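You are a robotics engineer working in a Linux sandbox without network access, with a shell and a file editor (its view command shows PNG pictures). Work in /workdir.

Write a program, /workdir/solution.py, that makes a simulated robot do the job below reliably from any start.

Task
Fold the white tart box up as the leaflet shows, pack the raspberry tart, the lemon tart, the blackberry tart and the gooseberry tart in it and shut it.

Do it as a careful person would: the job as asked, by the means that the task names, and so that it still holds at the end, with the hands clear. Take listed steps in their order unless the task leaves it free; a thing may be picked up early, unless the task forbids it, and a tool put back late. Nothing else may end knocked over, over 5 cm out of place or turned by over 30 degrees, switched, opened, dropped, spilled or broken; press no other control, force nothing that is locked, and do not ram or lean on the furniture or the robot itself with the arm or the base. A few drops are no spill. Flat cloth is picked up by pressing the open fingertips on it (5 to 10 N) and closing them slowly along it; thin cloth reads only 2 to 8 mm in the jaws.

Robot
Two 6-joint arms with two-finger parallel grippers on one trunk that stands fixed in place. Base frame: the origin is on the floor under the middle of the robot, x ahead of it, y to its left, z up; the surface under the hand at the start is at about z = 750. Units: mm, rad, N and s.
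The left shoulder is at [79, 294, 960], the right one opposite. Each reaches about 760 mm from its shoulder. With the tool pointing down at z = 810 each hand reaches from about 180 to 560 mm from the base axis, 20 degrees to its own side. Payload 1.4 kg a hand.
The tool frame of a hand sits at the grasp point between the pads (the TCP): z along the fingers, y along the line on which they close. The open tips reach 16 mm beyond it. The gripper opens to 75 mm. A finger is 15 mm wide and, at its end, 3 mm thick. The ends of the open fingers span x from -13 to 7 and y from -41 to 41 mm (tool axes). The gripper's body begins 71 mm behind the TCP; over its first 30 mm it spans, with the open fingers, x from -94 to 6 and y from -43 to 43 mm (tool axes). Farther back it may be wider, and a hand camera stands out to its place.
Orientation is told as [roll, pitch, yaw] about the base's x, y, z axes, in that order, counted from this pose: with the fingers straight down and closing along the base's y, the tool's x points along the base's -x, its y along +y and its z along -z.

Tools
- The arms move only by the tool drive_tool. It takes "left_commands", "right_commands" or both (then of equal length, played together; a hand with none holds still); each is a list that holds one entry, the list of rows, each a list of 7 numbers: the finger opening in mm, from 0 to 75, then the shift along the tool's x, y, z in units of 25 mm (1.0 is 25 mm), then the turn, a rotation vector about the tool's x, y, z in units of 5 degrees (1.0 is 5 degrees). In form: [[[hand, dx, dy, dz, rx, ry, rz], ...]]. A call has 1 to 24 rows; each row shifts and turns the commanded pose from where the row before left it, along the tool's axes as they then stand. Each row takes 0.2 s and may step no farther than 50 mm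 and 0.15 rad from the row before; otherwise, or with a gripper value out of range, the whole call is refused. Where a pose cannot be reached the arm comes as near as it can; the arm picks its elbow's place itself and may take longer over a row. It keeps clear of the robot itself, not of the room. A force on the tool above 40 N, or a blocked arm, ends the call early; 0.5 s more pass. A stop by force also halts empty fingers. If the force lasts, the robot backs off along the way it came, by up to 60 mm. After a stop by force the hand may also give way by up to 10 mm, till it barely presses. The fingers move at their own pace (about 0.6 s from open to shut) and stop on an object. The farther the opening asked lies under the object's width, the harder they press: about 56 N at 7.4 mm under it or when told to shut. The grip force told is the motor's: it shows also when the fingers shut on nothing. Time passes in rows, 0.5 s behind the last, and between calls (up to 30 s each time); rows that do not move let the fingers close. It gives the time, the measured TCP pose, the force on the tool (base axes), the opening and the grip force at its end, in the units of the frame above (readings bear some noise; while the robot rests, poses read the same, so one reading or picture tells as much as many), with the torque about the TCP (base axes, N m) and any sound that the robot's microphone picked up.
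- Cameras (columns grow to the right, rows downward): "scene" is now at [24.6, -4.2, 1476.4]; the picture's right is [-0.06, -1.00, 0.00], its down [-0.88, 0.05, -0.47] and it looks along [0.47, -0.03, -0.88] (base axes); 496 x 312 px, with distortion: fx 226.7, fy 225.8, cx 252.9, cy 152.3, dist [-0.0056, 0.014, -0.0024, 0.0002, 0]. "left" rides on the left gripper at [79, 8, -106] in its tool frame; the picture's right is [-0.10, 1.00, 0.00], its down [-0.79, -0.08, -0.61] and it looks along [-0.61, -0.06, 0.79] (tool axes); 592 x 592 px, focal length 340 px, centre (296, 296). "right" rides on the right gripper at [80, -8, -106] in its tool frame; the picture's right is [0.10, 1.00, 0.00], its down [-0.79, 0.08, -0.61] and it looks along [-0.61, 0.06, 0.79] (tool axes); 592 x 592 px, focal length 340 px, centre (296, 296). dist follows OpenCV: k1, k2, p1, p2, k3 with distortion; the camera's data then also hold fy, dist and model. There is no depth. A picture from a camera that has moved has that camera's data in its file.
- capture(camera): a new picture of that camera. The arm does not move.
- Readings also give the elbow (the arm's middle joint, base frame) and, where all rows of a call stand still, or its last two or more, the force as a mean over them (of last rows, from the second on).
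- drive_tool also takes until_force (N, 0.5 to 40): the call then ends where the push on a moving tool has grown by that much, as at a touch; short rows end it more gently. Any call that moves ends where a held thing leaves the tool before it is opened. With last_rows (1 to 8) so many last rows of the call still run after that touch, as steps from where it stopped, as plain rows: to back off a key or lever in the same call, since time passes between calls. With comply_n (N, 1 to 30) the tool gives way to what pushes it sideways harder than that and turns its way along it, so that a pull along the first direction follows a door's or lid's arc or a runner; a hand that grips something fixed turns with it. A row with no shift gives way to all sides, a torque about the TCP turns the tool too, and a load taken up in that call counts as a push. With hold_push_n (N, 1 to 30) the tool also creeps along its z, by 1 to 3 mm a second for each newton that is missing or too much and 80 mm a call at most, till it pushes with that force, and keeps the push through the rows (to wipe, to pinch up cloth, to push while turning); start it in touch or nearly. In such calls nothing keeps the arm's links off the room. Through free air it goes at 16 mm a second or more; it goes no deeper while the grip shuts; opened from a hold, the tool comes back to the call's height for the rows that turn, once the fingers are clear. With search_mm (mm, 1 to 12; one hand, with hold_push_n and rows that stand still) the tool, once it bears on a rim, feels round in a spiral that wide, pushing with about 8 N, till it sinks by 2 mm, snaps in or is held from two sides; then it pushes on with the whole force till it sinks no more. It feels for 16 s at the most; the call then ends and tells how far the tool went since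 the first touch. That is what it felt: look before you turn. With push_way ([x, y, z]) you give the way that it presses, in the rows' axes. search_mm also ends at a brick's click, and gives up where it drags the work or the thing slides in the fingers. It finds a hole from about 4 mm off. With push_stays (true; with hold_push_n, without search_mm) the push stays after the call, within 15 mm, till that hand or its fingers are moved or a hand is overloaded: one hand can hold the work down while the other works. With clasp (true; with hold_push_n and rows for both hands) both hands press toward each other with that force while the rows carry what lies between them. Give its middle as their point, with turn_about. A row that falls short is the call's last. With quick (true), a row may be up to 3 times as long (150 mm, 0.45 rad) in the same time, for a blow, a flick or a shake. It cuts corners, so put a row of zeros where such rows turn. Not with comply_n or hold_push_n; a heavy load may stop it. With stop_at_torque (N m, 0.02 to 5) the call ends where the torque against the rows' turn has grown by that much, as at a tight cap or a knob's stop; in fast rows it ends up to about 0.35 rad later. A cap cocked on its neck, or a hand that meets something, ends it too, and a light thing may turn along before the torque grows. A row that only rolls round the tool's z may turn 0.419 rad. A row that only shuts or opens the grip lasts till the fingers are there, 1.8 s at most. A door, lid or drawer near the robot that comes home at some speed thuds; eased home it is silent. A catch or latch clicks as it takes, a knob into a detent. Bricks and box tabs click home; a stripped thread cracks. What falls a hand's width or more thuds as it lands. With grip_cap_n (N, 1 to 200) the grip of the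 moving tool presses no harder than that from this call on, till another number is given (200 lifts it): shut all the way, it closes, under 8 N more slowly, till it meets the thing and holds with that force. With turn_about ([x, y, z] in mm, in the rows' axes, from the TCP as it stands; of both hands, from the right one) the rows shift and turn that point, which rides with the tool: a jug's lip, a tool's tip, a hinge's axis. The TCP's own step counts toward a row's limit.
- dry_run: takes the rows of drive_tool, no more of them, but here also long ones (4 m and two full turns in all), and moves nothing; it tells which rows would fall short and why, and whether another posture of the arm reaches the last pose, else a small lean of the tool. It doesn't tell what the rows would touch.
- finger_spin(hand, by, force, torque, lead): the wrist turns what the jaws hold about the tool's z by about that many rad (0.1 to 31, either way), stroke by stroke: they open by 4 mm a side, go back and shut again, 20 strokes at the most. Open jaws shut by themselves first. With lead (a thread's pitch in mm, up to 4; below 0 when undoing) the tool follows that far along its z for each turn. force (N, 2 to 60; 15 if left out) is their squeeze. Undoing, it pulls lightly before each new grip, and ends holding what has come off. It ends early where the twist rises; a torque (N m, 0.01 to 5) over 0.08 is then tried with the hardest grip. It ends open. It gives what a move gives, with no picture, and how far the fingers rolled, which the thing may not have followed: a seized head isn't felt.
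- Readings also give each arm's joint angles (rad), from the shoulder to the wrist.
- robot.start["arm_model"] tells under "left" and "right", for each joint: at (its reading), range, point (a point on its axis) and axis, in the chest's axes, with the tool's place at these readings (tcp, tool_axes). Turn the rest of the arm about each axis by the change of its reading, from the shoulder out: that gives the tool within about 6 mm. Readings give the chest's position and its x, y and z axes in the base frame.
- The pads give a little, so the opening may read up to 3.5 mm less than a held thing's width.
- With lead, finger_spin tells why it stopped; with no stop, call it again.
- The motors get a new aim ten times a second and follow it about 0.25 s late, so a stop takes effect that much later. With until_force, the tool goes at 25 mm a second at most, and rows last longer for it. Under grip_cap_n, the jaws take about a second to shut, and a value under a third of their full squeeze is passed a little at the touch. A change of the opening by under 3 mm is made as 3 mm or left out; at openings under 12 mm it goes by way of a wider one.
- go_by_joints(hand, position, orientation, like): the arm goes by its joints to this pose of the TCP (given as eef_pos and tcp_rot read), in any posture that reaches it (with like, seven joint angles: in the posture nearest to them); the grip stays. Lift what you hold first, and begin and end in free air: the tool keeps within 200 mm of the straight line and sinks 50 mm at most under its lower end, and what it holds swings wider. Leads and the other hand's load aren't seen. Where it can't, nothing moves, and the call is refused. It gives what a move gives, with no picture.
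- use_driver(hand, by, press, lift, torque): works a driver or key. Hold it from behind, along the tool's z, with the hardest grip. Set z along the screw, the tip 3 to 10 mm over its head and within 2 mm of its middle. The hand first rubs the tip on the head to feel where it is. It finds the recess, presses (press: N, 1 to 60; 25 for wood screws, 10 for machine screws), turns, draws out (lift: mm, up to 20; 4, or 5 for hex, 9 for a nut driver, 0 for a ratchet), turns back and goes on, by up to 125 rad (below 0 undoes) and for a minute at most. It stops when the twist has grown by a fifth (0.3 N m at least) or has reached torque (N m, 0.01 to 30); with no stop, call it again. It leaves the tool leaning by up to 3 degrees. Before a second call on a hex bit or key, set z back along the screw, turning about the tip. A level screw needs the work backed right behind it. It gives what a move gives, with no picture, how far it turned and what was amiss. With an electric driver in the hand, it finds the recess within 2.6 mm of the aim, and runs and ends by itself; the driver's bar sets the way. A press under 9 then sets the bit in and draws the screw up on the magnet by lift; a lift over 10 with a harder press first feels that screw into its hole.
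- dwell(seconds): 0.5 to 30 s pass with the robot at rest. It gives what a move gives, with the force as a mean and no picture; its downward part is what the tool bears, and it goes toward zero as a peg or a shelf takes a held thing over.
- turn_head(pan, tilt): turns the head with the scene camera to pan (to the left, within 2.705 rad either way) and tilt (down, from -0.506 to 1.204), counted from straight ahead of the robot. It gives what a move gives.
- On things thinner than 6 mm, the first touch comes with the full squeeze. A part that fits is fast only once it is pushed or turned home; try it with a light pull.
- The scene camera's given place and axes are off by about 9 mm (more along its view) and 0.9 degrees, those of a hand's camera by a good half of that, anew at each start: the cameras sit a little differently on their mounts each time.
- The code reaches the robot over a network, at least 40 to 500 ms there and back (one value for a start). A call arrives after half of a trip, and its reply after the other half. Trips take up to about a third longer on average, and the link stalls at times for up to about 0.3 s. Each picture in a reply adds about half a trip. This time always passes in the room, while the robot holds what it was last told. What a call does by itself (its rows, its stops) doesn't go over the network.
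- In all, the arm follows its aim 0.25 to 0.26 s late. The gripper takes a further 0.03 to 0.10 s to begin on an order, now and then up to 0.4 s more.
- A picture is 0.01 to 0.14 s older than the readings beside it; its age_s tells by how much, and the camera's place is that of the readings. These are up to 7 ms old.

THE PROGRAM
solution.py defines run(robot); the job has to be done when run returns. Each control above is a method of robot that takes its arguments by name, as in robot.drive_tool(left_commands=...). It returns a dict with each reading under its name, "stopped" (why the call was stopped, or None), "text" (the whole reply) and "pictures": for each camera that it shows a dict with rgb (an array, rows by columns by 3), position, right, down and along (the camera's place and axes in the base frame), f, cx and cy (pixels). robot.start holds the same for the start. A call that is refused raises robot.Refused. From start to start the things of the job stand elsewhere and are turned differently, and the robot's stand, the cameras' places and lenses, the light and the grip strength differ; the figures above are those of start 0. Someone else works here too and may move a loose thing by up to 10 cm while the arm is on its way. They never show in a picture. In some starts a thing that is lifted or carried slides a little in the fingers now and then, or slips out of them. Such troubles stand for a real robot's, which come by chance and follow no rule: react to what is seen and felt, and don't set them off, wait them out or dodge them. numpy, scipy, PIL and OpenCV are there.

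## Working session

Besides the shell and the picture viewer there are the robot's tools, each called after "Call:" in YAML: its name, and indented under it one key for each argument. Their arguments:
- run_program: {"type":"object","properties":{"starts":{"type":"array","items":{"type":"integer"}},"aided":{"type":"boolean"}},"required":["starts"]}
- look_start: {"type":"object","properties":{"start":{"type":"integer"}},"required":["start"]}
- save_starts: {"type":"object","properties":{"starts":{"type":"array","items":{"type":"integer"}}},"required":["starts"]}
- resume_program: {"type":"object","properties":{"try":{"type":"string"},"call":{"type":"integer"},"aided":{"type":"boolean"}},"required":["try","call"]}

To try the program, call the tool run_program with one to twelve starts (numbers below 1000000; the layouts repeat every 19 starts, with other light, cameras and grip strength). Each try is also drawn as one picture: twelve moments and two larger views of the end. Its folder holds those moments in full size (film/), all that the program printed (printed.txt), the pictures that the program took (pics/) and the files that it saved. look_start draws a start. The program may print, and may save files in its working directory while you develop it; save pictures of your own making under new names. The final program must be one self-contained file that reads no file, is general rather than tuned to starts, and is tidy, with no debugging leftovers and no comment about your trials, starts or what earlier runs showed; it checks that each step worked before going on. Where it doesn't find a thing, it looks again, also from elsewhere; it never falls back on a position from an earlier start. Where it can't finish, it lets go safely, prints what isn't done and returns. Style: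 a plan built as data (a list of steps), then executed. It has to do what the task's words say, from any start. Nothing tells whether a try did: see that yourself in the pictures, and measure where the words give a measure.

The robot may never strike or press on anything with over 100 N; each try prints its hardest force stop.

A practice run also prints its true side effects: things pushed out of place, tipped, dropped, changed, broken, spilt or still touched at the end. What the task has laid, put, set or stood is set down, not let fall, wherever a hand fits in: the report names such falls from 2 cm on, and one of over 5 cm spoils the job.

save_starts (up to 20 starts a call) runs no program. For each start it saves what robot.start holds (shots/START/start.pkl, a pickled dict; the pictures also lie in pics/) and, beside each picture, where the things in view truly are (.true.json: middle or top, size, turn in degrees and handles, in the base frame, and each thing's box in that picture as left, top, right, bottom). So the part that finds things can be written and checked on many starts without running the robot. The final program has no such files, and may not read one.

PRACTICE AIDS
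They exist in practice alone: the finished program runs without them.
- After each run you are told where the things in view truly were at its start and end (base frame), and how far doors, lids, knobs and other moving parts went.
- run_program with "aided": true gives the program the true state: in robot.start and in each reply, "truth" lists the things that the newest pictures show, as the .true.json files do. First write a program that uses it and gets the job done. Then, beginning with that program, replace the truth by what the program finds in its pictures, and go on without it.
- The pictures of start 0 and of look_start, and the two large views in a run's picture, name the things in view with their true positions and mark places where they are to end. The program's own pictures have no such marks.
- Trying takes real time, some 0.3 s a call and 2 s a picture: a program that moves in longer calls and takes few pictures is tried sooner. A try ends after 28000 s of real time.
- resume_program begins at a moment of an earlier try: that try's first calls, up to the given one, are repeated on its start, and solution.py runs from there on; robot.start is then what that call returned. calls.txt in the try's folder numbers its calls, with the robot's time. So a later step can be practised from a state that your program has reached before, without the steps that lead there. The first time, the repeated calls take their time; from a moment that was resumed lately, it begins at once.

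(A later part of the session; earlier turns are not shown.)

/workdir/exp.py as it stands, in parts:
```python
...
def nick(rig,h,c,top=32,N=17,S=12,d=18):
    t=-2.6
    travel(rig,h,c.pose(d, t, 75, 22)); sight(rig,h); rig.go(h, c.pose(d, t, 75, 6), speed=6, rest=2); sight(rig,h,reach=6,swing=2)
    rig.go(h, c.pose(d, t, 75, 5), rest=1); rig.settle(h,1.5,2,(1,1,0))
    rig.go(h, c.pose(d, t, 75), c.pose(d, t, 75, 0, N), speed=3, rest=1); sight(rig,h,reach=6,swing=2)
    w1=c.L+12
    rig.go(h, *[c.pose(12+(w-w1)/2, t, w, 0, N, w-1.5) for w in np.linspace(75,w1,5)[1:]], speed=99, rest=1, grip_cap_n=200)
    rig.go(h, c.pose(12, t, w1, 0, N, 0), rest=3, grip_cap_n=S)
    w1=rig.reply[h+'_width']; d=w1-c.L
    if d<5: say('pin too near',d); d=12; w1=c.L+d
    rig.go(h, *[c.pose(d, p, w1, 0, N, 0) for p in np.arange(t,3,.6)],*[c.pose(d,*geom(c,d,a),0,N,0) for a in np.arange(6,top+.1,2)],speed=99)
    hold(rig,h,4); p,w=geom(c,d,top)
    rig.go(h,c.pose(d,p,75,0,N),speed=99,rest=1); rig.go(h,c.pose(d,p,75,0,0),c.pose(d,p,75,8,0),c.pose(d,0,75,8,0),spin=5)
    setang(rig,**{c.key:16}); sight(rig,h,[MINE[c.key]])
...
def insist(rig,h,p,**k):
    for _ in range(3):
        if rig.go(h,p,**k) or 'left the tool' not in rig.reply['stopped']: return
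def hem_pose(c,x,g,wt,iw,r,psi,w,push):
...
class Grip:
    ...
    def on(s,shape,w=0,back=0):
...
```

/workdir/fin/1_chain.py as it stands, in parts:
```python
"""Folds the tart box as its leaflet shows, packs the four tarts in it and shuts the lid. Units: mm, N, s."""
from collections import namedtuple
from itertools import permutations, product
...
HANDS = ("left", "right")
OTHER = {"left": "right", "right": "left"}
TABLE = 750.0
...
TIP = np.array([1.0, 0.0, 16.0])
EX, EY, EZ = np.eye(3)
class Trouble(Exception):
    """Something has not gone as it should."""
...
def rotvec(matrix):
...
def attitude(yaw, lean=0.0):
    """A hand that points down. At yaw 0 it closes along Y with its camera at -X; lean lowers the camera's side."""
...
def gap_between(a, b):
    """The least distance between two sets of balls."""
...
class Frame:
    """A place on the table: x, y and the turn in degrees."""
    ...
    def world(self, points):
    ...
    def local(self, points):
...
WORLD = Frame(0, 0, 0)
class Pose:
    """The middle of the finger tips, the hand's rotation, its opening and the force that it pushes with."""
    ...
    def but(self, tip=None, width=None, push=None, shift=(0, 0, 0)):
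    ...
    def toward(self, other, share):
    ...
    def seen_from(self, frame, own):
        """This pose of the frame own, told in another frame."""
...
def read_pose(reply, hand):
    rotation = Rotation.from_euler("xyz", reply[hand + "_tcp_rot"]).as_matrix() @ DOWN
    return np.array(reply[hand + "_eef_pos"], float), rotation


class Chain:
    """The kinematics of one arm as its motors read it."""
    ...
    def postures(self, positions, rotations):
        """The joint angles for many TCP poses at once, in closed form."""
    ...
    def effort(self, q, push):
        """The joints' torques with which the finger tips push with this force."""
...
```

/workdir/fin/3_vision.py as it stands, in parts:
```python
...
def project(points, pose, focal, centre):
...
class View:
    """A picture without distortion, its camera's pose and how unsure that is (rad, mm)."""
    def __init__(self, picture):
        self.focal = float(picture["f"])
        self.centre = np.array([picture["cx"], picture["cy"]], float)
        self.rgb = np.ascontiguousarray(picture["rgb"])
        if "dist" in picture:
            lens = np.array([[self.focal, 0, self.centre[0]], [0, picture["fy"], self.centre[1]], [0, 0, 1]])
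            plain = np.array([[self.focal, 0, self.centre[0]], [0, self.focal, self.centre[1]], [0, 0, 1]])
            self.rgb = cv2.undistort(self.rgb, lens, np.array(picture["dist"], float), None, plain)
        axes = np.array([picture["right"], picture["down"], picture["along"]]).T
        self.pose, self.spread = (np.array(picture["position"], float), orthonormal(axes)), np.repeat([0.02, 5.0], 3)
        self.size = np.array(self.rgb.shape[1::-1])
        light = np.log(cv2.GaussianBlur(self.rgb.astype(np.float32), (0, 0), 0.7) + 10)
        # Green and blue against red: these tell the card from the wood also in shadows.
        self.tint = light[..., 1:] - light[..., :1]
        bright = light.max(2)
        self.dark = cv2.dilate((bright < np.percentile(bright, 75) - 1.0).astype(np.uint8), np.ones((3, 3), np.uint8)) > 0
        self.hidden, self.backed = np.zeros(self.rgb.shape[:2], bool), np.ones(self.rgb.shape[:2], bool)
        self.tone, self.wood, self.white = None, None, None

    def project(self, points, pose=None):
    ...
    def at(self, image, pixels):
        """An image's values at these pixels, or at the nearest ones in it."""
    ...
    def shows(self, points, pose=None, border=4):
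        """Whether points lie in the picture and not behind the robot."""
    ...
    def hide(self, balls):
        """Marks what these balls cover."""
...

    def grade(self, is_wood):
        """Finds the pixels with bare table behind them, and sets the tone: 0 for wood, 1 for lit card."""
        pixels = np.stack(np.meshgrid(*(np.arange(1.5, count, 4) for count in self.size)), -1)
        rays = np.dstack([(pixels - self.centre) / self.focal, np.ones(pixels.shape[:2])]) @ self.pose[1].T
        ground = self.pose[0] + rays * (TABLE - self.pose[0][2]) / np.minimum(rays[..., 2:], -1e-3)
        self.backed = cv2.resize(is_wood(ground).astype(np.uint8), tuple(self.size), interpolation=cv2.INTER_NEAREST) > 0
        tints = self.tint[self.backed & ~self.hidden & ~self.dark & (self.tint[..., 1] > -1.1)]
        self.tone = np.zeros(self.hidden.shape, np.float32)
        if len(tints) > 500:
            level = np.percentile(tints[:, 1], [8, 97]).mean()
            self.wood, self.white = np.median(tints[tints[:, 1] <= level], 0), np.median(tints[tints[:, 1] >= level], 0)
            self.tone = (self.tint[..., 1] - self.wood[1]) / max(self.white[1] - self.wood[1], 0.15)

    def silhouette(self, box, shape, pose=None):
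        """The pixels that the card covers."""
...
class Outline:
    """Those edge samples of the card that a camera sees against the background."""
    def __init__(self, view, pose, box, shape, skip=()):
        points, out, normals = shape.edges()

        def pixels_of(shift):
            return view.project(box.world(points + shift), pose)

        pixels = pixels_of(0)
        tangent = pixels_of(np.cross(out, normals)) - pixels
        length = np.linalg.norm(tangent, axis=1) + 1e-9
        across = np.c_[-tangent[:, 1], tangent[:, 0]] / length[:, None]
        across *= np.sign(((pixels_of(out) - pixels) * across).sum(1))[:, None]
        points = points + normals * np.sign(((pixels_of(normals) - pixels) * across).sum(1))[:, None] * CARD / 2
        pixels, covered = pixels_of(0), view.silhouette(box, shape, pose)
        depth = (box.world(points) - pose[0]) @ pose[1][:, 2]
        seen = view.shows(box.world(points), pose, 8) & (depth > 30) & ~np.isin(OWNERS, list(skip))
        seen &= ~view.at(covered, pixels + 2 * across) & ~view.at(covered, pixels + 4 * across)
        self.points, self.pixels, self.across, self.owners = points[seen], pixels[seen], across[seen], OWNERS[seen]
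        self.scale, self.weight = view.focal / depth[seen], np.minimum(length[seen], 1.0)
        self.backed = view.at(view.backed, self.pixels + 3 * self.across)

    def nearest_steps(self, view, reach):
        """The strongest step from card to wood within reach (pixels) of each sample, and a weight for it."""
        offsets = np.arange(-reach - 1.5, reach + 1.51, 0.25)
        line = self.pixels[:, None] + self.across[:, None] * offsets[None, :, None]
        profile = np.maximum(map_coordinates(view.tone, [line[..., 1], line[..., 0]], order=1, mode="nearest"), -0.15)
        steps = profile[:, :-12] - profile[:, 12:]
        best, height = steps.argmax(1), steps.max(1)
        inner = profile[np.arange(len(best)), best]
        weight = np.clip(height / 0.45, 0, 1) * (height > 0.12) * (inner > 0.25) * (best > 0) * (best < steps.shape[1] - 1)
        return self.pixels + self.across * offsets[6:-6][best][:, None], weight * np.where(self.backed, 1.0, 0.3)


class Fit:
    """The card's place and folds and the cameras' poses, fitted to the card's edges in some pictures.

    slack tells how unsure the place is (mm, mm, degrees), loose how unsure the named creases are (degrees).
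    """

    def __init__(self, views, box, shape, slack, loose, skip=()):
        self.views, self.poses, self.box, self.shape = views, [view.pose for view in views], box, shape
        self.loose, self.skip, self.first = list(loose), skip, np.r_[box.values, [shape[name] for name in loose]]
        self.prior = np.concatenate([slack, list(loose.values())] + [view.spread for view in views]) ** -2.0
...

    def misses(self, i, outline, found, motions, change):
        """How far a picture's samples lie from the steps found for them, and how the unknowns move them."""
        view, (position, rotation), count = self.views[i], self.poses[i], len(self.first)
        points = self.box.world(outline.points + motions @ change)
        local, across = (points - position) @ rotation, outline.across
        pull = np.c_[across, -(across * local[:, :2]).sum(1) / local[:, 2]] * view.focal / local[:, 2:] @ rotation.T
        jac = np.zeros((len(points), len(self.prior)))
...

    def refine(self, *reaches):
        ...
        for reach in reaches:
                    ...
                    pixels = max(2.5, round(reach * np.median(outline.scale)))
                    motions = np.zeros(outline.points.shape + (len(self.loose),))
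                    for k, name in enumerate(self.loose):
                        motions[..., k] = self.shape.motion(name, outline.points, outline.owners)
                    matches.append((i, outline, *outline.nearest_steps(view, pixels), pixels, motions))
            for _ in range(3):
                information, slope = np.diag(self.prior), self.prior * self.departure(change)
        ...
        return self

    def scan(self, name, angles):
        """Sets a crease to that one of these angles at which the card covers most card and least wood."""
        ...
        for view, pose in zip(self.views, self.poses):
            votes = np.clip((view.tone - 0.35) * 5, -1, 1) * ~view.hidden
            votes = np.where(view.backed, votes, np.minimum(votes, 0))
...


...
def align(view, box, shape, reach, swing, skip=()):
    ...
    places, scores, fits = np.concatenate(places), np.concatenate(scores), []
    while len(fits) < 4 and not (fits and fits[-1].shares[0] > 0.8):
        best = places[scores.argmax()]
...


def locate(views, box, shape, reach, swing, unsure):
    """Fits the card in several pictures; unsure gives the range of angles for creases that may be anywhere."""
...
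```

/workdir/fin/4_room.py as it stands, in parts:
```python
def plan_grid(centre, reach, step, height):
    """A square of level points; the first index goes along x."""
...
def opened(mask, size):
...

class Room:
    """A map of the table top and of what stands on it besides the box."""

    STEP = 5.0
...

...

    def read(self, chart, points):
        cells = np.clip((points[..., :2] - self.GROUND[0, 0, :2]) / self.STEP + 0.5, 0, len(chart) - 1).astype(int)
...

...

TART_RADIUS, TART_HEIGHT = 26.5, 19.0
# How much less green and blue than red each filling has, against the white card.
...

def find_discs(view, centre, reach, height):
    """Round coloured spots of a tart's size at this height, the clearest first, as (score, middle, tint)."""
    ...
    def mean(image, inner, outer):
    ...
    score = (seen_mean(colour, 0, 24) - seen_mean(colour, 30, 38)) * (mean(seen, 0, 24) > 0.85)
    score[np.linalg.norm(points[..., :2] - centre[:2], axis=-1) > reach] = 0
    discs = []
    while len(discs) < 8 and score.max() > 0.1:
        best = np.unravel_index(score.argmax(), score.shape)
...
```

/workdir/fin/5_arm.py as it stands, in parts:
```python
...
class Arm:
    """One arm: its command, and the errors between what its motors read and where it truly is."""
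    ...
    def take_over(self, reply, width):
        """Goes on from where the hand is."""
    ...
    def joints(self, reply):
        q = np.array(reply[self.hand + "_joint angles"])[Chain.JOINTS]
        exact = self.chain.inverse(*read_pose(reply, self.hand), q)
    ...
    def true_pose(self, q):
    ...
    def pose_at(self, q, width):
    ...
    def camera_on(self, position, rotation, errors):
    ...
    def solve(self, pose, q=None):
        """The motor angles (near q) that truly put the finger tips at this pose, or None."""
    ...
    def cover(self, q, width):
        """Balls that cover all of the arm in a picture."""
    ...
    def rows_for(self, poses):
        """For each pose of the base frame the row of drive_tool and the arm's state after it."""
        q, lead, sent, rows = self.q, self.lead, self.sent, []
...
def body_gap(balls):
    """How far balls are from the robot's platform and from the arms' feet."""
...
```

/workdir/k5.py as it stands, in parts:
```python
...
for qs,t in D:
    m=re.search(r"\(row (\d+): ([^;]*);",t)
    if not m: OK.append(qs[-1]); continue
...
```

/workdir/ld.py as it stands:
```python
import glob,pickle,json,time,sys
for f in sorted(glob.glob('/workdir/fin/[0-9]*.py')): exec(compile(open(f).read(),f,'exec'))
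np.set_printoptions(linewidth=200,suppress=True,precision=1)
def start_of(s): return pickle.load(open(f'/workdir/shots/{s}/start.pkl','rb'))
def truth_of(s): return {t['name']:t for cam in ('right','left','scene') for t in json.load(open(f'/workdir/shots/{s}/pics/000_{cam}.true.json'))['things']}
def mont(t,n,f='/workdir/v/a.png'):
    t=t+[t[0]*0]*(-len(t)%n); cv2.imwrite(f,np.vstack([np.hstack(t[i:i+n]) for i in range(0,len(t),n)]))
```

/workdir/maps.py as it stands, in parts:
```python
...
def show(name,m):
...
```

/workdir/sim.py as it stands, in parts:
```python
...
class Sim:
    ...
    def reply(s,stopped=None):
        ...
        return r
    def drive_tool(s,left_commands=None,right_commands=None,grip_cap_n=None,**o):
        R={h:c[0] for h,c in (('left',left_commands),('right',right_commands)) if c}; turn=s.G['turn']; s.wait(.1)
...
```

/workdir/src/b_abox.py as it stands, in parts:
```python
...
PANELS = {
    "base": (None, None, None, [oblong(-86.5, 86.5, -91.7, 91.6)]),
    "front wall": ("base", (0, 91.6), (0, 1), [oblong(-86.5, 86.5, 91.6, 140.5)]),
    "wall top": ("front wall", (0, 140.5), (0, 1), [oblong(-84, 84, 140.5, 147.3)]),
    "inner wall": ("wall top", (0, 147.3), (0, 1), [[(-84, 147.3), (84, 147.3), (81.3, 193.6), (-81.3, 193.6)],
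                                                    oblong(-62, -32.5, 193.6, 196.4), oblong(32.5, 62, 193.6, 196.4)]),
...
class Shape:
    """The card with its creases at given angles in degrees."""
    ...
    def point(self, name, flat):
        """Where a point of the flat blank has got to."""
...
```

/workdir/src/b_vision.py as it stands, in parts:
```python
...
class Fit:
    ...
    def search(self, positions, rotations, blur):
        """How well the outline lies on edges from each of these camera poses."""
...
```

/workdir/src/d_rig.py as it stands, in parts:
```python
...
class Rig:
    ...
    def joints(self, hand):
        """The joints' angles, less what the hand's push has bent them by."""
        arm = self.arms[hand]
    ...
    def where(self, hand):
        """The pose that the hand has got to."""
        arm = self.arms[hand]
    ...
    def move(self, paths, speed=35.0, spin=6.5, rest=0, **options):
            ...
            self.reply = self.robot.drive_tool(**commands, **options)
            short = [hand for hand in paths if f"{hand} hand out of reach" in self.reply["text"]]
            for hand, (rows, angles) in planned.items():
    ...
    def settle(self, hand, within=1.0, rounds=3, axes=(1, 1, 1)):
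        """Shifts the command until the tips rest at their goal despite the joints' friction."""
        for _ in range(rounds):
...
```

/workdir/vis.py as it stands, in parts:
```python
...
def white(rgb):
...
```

```bash
cd /workdir && python3 - <<'E'
p='fin/4_room.py'; s=open(p).read()
a=s.index('class Room:'); b=s.index('    def read(self')
s=s[:a]+'''def best_run(votes, inside):
    """The ends of that stretch round an index whose votes sum highest."""
    total = np.r_[0, np.cumsum(votes)]
    return total[:inside].argmin(), inside + total[inside:].argmax()


class Room:
    """A map of the table top and of what stands on it besides the box."""

    STEP = 5.0
    GROUND = plan_grid((400, -100), 750, STEP, TABLE)

    def __init__(self, view, box, shape):
        pixels, seen = view.project(self.GROUND), view.shows(self.GROUND, border=8)
        card = view.at(cv2.dilate(view.silhouette(box, shape).astype(np.uint8), np.ones((7, 7), np.uint8)), pixels) > 0
        green, blue = np.moveaxis(view.at(view.tint, pixels) - view.wood, -1, 0)
        contrast = view.white - view.wood
        plain = (np.abs(green - blue * contrast[0] / contrast[1]) < 0.1) & (blue > -0.45) & ~view.at(view.dark, pixels)
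        wood = opened(seen & plain & (cv2.medianBlur(blue, 5) < 0.42 * contrast[1]), 4)
        votes = np.select([~seen | card, wood, plain], [0.05, 1.0, -0.25], -1.0)
        row, column = self.cells(box.origin)
        right, left = best_run(votes[row - 20:row + 60].sum(0), column)
        front = best_run(votes[:, right:left].sum(1), row)[0]
        table = np.zeros(wood.shape, bool)
        table[front:, right:left] = True
        self.depth = (distance_transform_edt(table) - distance_transform_edt(~table)) * self.STEP
        self.things = opened(seen & ~wood & ~card & (self.depth > 15), 6)
        self.bare, self.obstacles = table & ~self.things & (self.GROUND[..., 0] < 800), []

    def sort_things(self, sheet):
        """Takes what lies about the baking sheet's middle as low and all else as tall; gives that middle anew."""
        for _ in range(4):
            low = self.things & (np.linalg.norm(self.GROUND[..., :2] - sheet[:2], axis=-1) < 150)
            sheet = self.GROUND[low].mean(0) if low.any() else sheet
        self.obstacles = [(distance_transform_edt(~part) * self.STEP, TABLE + height)
                          for part, height in ((low, 25), (self.things & ~low, 280)) if part.any()]
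        return sheet

    def cells(self, points):
        cells = (points[..., :2] - self.GROUND[0, 0, :2]) / self.STEP + 0.5
        return tuple(np.moveaxis(np.clip(cells, 0, len(self.GROUND) - 1).astype(int), -1, 0))

    def is_wood(self, points):
        return self.bare[self.cells(points)]

    def gap(self, balls):
        """How far balls are from the things on the table."""
        gaps, cells = np.full(balls.shape[:-1], 200.0), self.cells(balls)
        for chart, top in self.obstacles:
            gaps = np.minimum(gaps, np.hypot(chart[cells], np.maximum(balls[..., 2] - top, 0)) - balls[..., 3])
        return gaps.min(-1)


'''+s[s.index('TART_RADIUS'):]
s=s.replace('def find_discs(view, centre, reach, height):','def find_discs(view, centre, reach, height, allowed):')
s=s.replace("score[np.linalg.norm(points[..., :2] - centre[:2], axis=-1) > reach] = 0","score *= allowed(points) & (np.linalg.norm(points[..., :2] - centre[:2], axis=-1) < reach)")
s=s.replace("while len(discs) < 8 and","while len(discs) < 6 and")
open(p,'w').write(s)

p='fin/3_vision.py'; s=open(p).read()
a=s.index('    def grade(self'); b=s.index('        tints = self.tint[')
s=s[:a]+'''    def back(self, is_wood):
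        """Finds the pixels with bare table behind them."""
        pixels = np.stack(np.meshgrid(*(np.arange(3.5, count, 8) for count in self.size)), -1)
        rays = np.dstack([(pixels - self.centre) / self.focal, np.ones(pixels.shape[:2])]) @ self.pose[1].T
        wood = is_wood(self.pose[0] + rays * (TABLE - self.pose[0][2]) / np.minimum(rays[..., 2:], -1e-3))
        self.backed = cv2.resize(wood.astype(np.uint8), tuple(self.size), interpolation=cv2.INTER_NEAREST) > 0

    def grade(self, is_wood):
        """Sets the tone: 0 for wood, 1 for card."""
        self.back(is_wood)
'''+s[b:]
s=s.replace('''        self.tone = np.zeros(self.hidden.shape, np.float32)
        if len(tints) > 500:
            level = np.percentile(tints[:, 1], [8, 97]).mean()
            self.wood, self.white = np.median(tints[tints[:, 1] <= level], 0), np.median(tints[tints[:, 1] >= level], 0)
            self.tone = (self.tint[..., 1] - self.wood[1]) / max(self.white[1] - self.wood[1], 0.15)
''','''        if len(tints) > 500:
            level = np.percentile(tints[:, 1], [8, 97]).mean()
            self.wood, self.white = (np.median(tints[side * (tints[:, 1] - level) >= 0], 0) for side in (-1, 1))
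        self.tone = (self.tint[..., 1] - self.wood[1]) / max(self.white[1] - self.wood[1], 0.15)
''')
s=s.replace("self.tone, self.wood, self.white = None, None, None","self.tone, self.wood, self.white = None, np.array([-0.22, -0.6]), np.array([-0.08, -0.2])")
s=s.replace('''        seen &= ~view.at(covered, pixels + 2 * across) & ~view.at(covered, pixels + 4 * across)
''','''        covered |= view.dark
        seen &= ~view.at(covered, pixels + 2 * across) & ~view.at(covered, pixels + 4 * across)
''')
s=s.replace('''        self.backed = view.at(view.backed, self.pixels + 3 * self.across)
''','''        self.backed = view.at(view.backed, self.pixels + 3 * self.across)
        self.weight *= np.where(self.backed, 1.0, 0.3)
''')
s=s.replace("[best][:, None], weight * np.where(self.backed, 1.0, 0.3)","[best][:, None], weight")
s=s.replace('''                    motions = np.zeros(outline.points.shape + (len(self.loose),))
                    for k, name in enumerate(self.loose):
                        motions[..., k] = self.shape.motion(name, outline.points, outline.owners)
                    matches.append((i, outline, *outline.nearest_steps(view, pixels), pixels, motions))
''','''                    matches.append((i, outline, *outline.nearest_steps(view, pixels), pixels, self.motions(outline)))
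''')
s=s.replace('''    def misses(self, i,''','''    def motions(self, outline):
        """How each loose crease moves each sample."""
        motions = np.zeros(outline.points.shape + (len(self.loose),))
        for k, name in enumerate(self.loose):
            motions[..., k] = self.shape.motion(name, outline.points, outline.owners)
        return motions

    def misses(self, i,''')
s=s.replace('''    def scan(self, name''','''    def foresee(self):
        """How unsure the place (mm) and the creases (degrees) would stay if the first picture were taken."""
        outline = Outline(self.views[0], self.poses[0], self.box, self.shape)
        jac = self.misses(0, outline, outline.pixels, self.motions(outline), np.zeros(len(self.loose)))[1]
        information = np.diag(self.prior) + jac.T @ (jac * (outline.weight * outline.backed)[:, None]) / 16
        return np.sqrt(np.diag(np.linalg.inv(information))[:len(self.first)])

    def scan(self, name''')
s=s.replace("while len(fits) < 4 and not (fits and fits[-1].shares[0] > 0.8):","while len(fits) < 4 and not (fits and reach < 50 and fits[-1].shares[0] > 0.85):")
s=s.replace("* 5, -1, 1) * ~view.hidden","* 5, -1, 1) * ~(view.hidden | view.dark)")
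open(p,'w').write(s)
E
cat > fin/6_rig.py <<'E'
# ---------------------------------------------------------------- moving and looking

# One way to do something: the hand, what speaks against it, its poses in the box frame, and the details.
Option = namedtuple("Option", "hand cost poses detail", defaults=[None])
BULK = np.array([(79, 0, -112, 21), (-78, -28, -80, 17), (-78, 28, -80, 17), (-10, -28, -80, 17), (-10, 28, -80, 17),
                 (-44, 0, -112, 31), (-44, 0, -166, 42), (1, 0, 12, 4)], float)
PARKED = {hand: Pose((230, y, 180), attitude(0), 75) for hand, y in zip(HANDS, (400, -400))}
AT_EASE = 20.0


def fill(start, path, speed, spin):
    """The path with so many more poses that no row is longer than speed (mm) or spin (degrees)."""
    poses = []
    for pose in path:
        push = np.linalg.norm(pose.push - start.push)
        length = max((np.linalg.norm(pose.tip - start.tip) + push) / speed, push / 4,
                     np.degrees(np.linalg.norm(rotvec(start.rotation.T @ pose.rotation))) / spin)
        count = max(1, int(np.ceil(length - 1e-3)))
        poses += [start.toward(pose, (i + 1) / count) for i in range(count)]
        start = pose
    return poses


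def joint_path(postures):
    def count(a, b):
        return int(np.abs((b - a) * [1, 1, 1, 0.55, 0.55, 0.5]).max() / 0.06) + 2

    return np.concatenate([np.linspace(a, b, count(a, b))[1:] for a, b in zip(postures, postures[1:])])


class Rig:
    """Moves the hands in the box frame, and keeps track of the box."""

    def __init__(self, robot):
        self.robot, self.reply = robot, robot.start
        self.arms = {hand: Arm(robot.start, hand) for hand in HANDS}
        self.box, self.shape, self.room = Frame(400, -100, 0), Shape({}), None
        self.eye, self.last_views, self.heard = None, {}, ""
        self.sheet, self.tarts, self.packed = None, {}, {}

    def for_arm(self, hand, pose):
        """A pose of the box frame as the arm's model has to take it."""
        return pose.seen_from(WORLD, self.box).but(shift=-self.arms[hand].offset)

    def in_box(self, hand, pose):
        return pose.but(shift=self.arms[hand].offset).seen_from(self.box, WORLD)

    def goal(self, hand):
        return self.in_box(hand, self.arms[hand].goal)

    def width(self, hand):
        return self.reply[hand + "_width"]

    def joints(self, hand):
        """The joints' angles, less what the hand's push has bent them by."""
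        arm = self.arms[hand]
        q = arm.joints(self.reply)
        return q - arm.chain.effort(q, arm.goal.push) * Chain.HIDDEN_GIVE

    def where(self, hand):
        """The pose that the hand has got to."""
        return self.in_box(hand, self.arms[hand].pose_at(self.joints(hand), self.width(hand)))

    def call(self, control, **arguments):
        try:
            self.reply = getattr(self.robot, control)(**arguments)
        except self.robot.Refused as refusal:
            raise Trouble(f"{control} was refused: {refusal}") from refusal
        self.heard += " ".join(line for line in self.reply["text"].split("\n") if line.startswith("heard"))

    def pause(self, seconds):
        self.call("dwell", seconds=seconds)

    def go(self, hand, *path, speed=35.0, spin=6.5, rest=0, cap=None):
        """Takes a hand through poses; it rests for so many rows at the end. cap limits the grip from now on."""
        arm = self.arms[hand]
        poses = fill(arm.goal, [self.for_arm(hand, pose) for pose in path], speed, spin)
        rows = arm.rows_for(poses + poses[-1:] * rest)
        while rows:
            extra, arm.cap = ({}, arm.cap) if cap in (None, arm.cap) else ({"grip_cap_n": cap}, cap)
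            self.call("drive_tool", **{hand + "_commands": [[row for row, _ in rows[:24]]]}, **extra)
            stop, short = self.reply["stopped"], f"{hand} hand out of reach" in self.reply["text"]
            done = int(re.search(r"row (\d+)", stop)[1]) if stop and "row" in stop else min(len(rows), 24)
            (arm.q, arm.lead, arm.sent, arm.goal), rows = rows[done - 1][1], rows[done:]
            if stop or short:
                arm.take_over(self.reply, arm.goal.width)
                arm.in_step = False
                if short or arm.holding or "left the tool" not in stop:
                    raise Trouble(stop or f"the {hand} arm is in the robot's own way")
                rows = arm.rows_for([state[-1] for _, state in rows] or poses[-1:])
            if arm.holding and self.width(hand) < 0.8:
                raise Trouble(f"the {hand} hand has lost its hold")

    def settle(self, hand, axes=(1, 1, 0), within=1.5):
        """Shifts the command until the tips rest at their goal despite the joints' friction."""
        arm = self.arms[hand]
        for _ in range(2):
            miss = (self.goal(hand).tip - self.where(hand).tip) * axes
            if np.linalg.norm(miss) > within:
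                arm.trim = np.clip(arm.trim + 0.7 * self.box.rotation @ miss, -12, 12)
                self.go(hand, self.goal(hand))

    def clearance(self, hand, postures, width):
        """How clear the arm stays of everything on a way through these postures; its ends may come nearer."""
        other = self.arms[OTHER[hand]]
        balls = self.arms[hand].balls(postures, width)
        near = self.shape.gap(np.concatenate([self.box.local(balls[..., :3]), balls[..., 3:]], -1))
        near = np.minimum(near, self.room.gap(balls)) if self.room else near
        far = np.minimum(gap_between(balls, other.balls(other.q, other.goal.width)), body_gap(balls[:, :-7])) - 12
        steps = np.arange(len(postures))
        return (np.minimum(near, far) + np.maximum(0, 20 - 6 * np.minimum(steps, steps[::-1]))).min()

    def travel(self, hand, pose):
        """Takes a hand through free air, by the shortest of several ways that keeps clear of everything."""
        arm = self.arms[hand]
        if not arm.in_step:
            self.call("go_by_joints", hand=hand, position=list(self.reply[hand + "_eef_pos"]),
                      orientation=list(self.reply[hand + "_tcp_rot"]), like=list(self.reply[hand + "_joint angles"]))
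            sent, arm.in_step = arm.sent, True
            arm.take_over(self.reply, arm.goal.width)
        last = arm.solve(self.for_arm(hand, pose))
        if last is None:
            raise Trouble(f"the {hand} hand cannot reach far enough")
        if np.abs(last - arm.q).max() > 0.5:
            arm.offset, arm.trim = np.zeros(3), np.zeros(3)

        def exits(end, q):
            raised = [arm.solve(end.back(back).but(shift=EZ * up), q)
                      for back, up in ((0, 40), (40, 0), (0, 90), (50, 50), (90, 0))]
            return [[q]] + [[q, high] for high in raised if high is not None and arm.chain.room(high) > 0.03]

        ways = []
        for out, home in product(exits(arm.goal, arm.q), exits(self.for_arm(hand, pose), last)):
            middles = [(out[-1] + home[-1]) / 2 - np.array([0, 0.8, 0.3, -1.1, 0, 0]) * rise for rise in (0.2, 0.45)]
            ways += [joint_path(out + middle + home[::-1])
                     for middle in [[]] + [[q] for q in middles if arm.chain.room(q) > 0.04]]
        best, widest = None, -np.inf
        for way in sorted(ways, key=len):
            gap = self.clearance(hand, way, max(arm.goal.width, pose.width))
            best, widest = (way, gap) if gap > widest + 1 else (best, widest)
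            if widest > 18:
                break
        self.note_gap(hand, widest)
        path = [self.in_box(hand, arm.pose_at(q, arm.goal.width if i < 2 else pose.width)) for i, q in enumerate(best)]
        self.go(hand, *path[:-1], pose, speed=42, spin=8)

    def note_gap(self, hand, gap):
        pass

    def park(self, *hands):
        for hand in hands:
            if np.linalg.norm(self.arms[hand].goal.tip - PARKED[hand].tip) > 15:
                self.travel(hand, PARKED[hand].seen_from(self.box, WORLD))

    def comfort(self, places, options, margin=15):
        """For each place of the box and each option, the least room (mm, or half degrees) left to the arm."""
        count = max(len(option.poses) for option in options)
        paths = [(option.poses + option.poses[-1:] * count)[:count] for option in options]
        tips = np.array([[pose.tip for pose in path] for path in paths])
        rotations = np.array([[pose.rotation for pose in path] for path in paths])
        result = np.empty((len(places), len(options)))
        for hand, arm in self.arms.items():
            own = np.array([option.hand == hand for option in options])
            for i, place in enumerate(places if own.any() else []):
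                rotation = place.rotation @ rotations[own]
                position = place.world(tips[own]) - rotation @ TIP
                balls = np.tile(BULK, position.shape[:2] + (1, 1))
                balls[..., :3] = position[..., None, :] + BULK[:, :3] @ np.swapaxes(rotation, -1, -2)
                room = 2 * np.degrees(arm.chain.room(arm.chain.postures(position, rotation) - arm.errors[:6]))
                result[i, own] = np.min([room, body_gap(balls) - 30, self.room.gap(balls) - margin], (0, 2))
        return result

    def worth(self, places, options):
        return np.minimum(self.comfort(places, options), AT_EASE) - [option.cost for option in options]

    def view(self, camera):
        """A new picture, with its camera where the calibration has it and the arms masked."""
        self.call("capture", camera=camera)
        view = View(self.reply["pictures"][camera])
        for hand, arm in self.arms.items():
            if hand == camera:
                view.pose = arm.camera_on(*arm.true_pose(self.joints(hand)), arm.errors)
                view.hide(arm.balls(self.joints(hand), self.width(hand))[:22] + [0, 0, 0, 1.5])
                view.hidden[450:] = True
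                self.last_views[hand] = copy(view)
        view.pose = self.eye if camera == "scene" and self.eye else view.pose
        for hand in set(HANDS) - {camera}:
            view.hide(self.arms[hand].cover(self.joints(hand), self.width(hand)))
        view.grade(self.room.is_wood if self.room else before_robot)
        return view

    def sight(self, hand, reach=25, swing=6, unsure=None):
        """Finds the box, and the unsure creases' angles, in a hand's picture; corrects the hand by it."""
        view, arm = self.view(hand), self.arms[hand]
        fit = locate([view], self.box, self.shape, reach, swing, unsure or {})
        tip = WORLD.world(arm.pose_at(self.joints(hand), 0).tip)
        arm.offset = fit.poses[0][0] + fit.poses[0][1] @ view.pose[1].T @ (tip - view.pose[0]) - tip
        self.box, self.shape = fit.box, fit.shape

    def glance(self, hand, reach=15, swing=4):
        """A sighting from nearby, where too little of the box may show."""
        with suppress(Trouble):
            self.sight(hand, reach, swing)

    def vantages(self, hand, creases):
        """Poses from which this hand's camera can measure the creases, the most telling first."""
        target = np.mean([self.shape.point(name, PANELS[name].hinge) for name in creases] + [np.zeros(3)], 0)
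        options = []
        for yaw, lean, far in product(range(0, 360, 30), (-15, 0, 20), (300, 380)):
            rotation = attitude(yaw, lean)
            pose = Pose(target - rotation @ (far * np.array([-0.72, 0, 0.69]) + [79, 0, -122]), rotation, 75)
            if self.shape.gap(pose.balls()) > 25:
                options.append(Option(hand, 0, [pose]))
        view, rated = copy(self.last_views[hand]), []
        view.dark, arm = view.hidden, self.arms[hand]
        for option, comfort in zip(options, self.comfort([self.box], options)[0]):
            if comfort > 8:
                pose = option.poses[0].seen_from(WORLD, self.box)
                view.pose = arm.camera_on(WORLD.world(pose.tip) - pose.rotation @ TIP, pose.rotation, arm.errors)
                view.back(self.room.is_wood)
                doubts = Fit([view], self.box, self.shape, [30, 30, 8], dict.fromkeys(creases, 10.0)).foresee()
                way = np.linalg.norm(pose.tip - arm.goal.tip)
                rated.append(Option(hand, doubts[2:].sum() + doubts[:2].sum() / 4 + way / 500, option.poses))
        return rated

    def inspect(self, unsure, reach=45, swing=12):
        """Measures the box's place and creases from a good viewpoint; tries another if that shows too little."""
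        options = sorted((option for hand in HANDS for option in self.vantages(hand, list(unsure))),
                         key=lambda option: option.cost)
        for hand, _, (pose,), _ in options[:1] + options[4:5]:
            self.park(OTHER[hand])
            self.travel(hand, pose)
            with suppress(Trouble):
                return self.sight(hand, reach, swing, unsure)
        self.survey(unsure)

    def survey(self, unsure=None, reach=140, swing=35):
        """Finds the box and maps the table with the head's camera, with both hands out of the way."""
        self.park(*HANDS)
        view = self.view("scene")
        fit = locate([view], self.box, self.shape, reach, swing, unsure or {})
        self.box, self.shape, self.room = fit.box, fit.shape, Room(view, fit.box, fit.shape)
        if self.sheet is not None:
            self.sheet = self.room.sort_things(self.sheet)
        return view


def before_robot(points):
    """A part of the room that is likely to be table."""
    return (np.abs(points[..., 0] - 440) < 120) & (np.abs(points[..., 1] + 180) < 280)
E
sed -i 's/^from collections import namedtuple/import re\nfrom collections import namedtuple\nfrom contextlib import suppress\nfrom copy import copy/' fin/1_chain.py
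python3 -c "exec(open('ld.py').read())"
```

```text
(no output)
```

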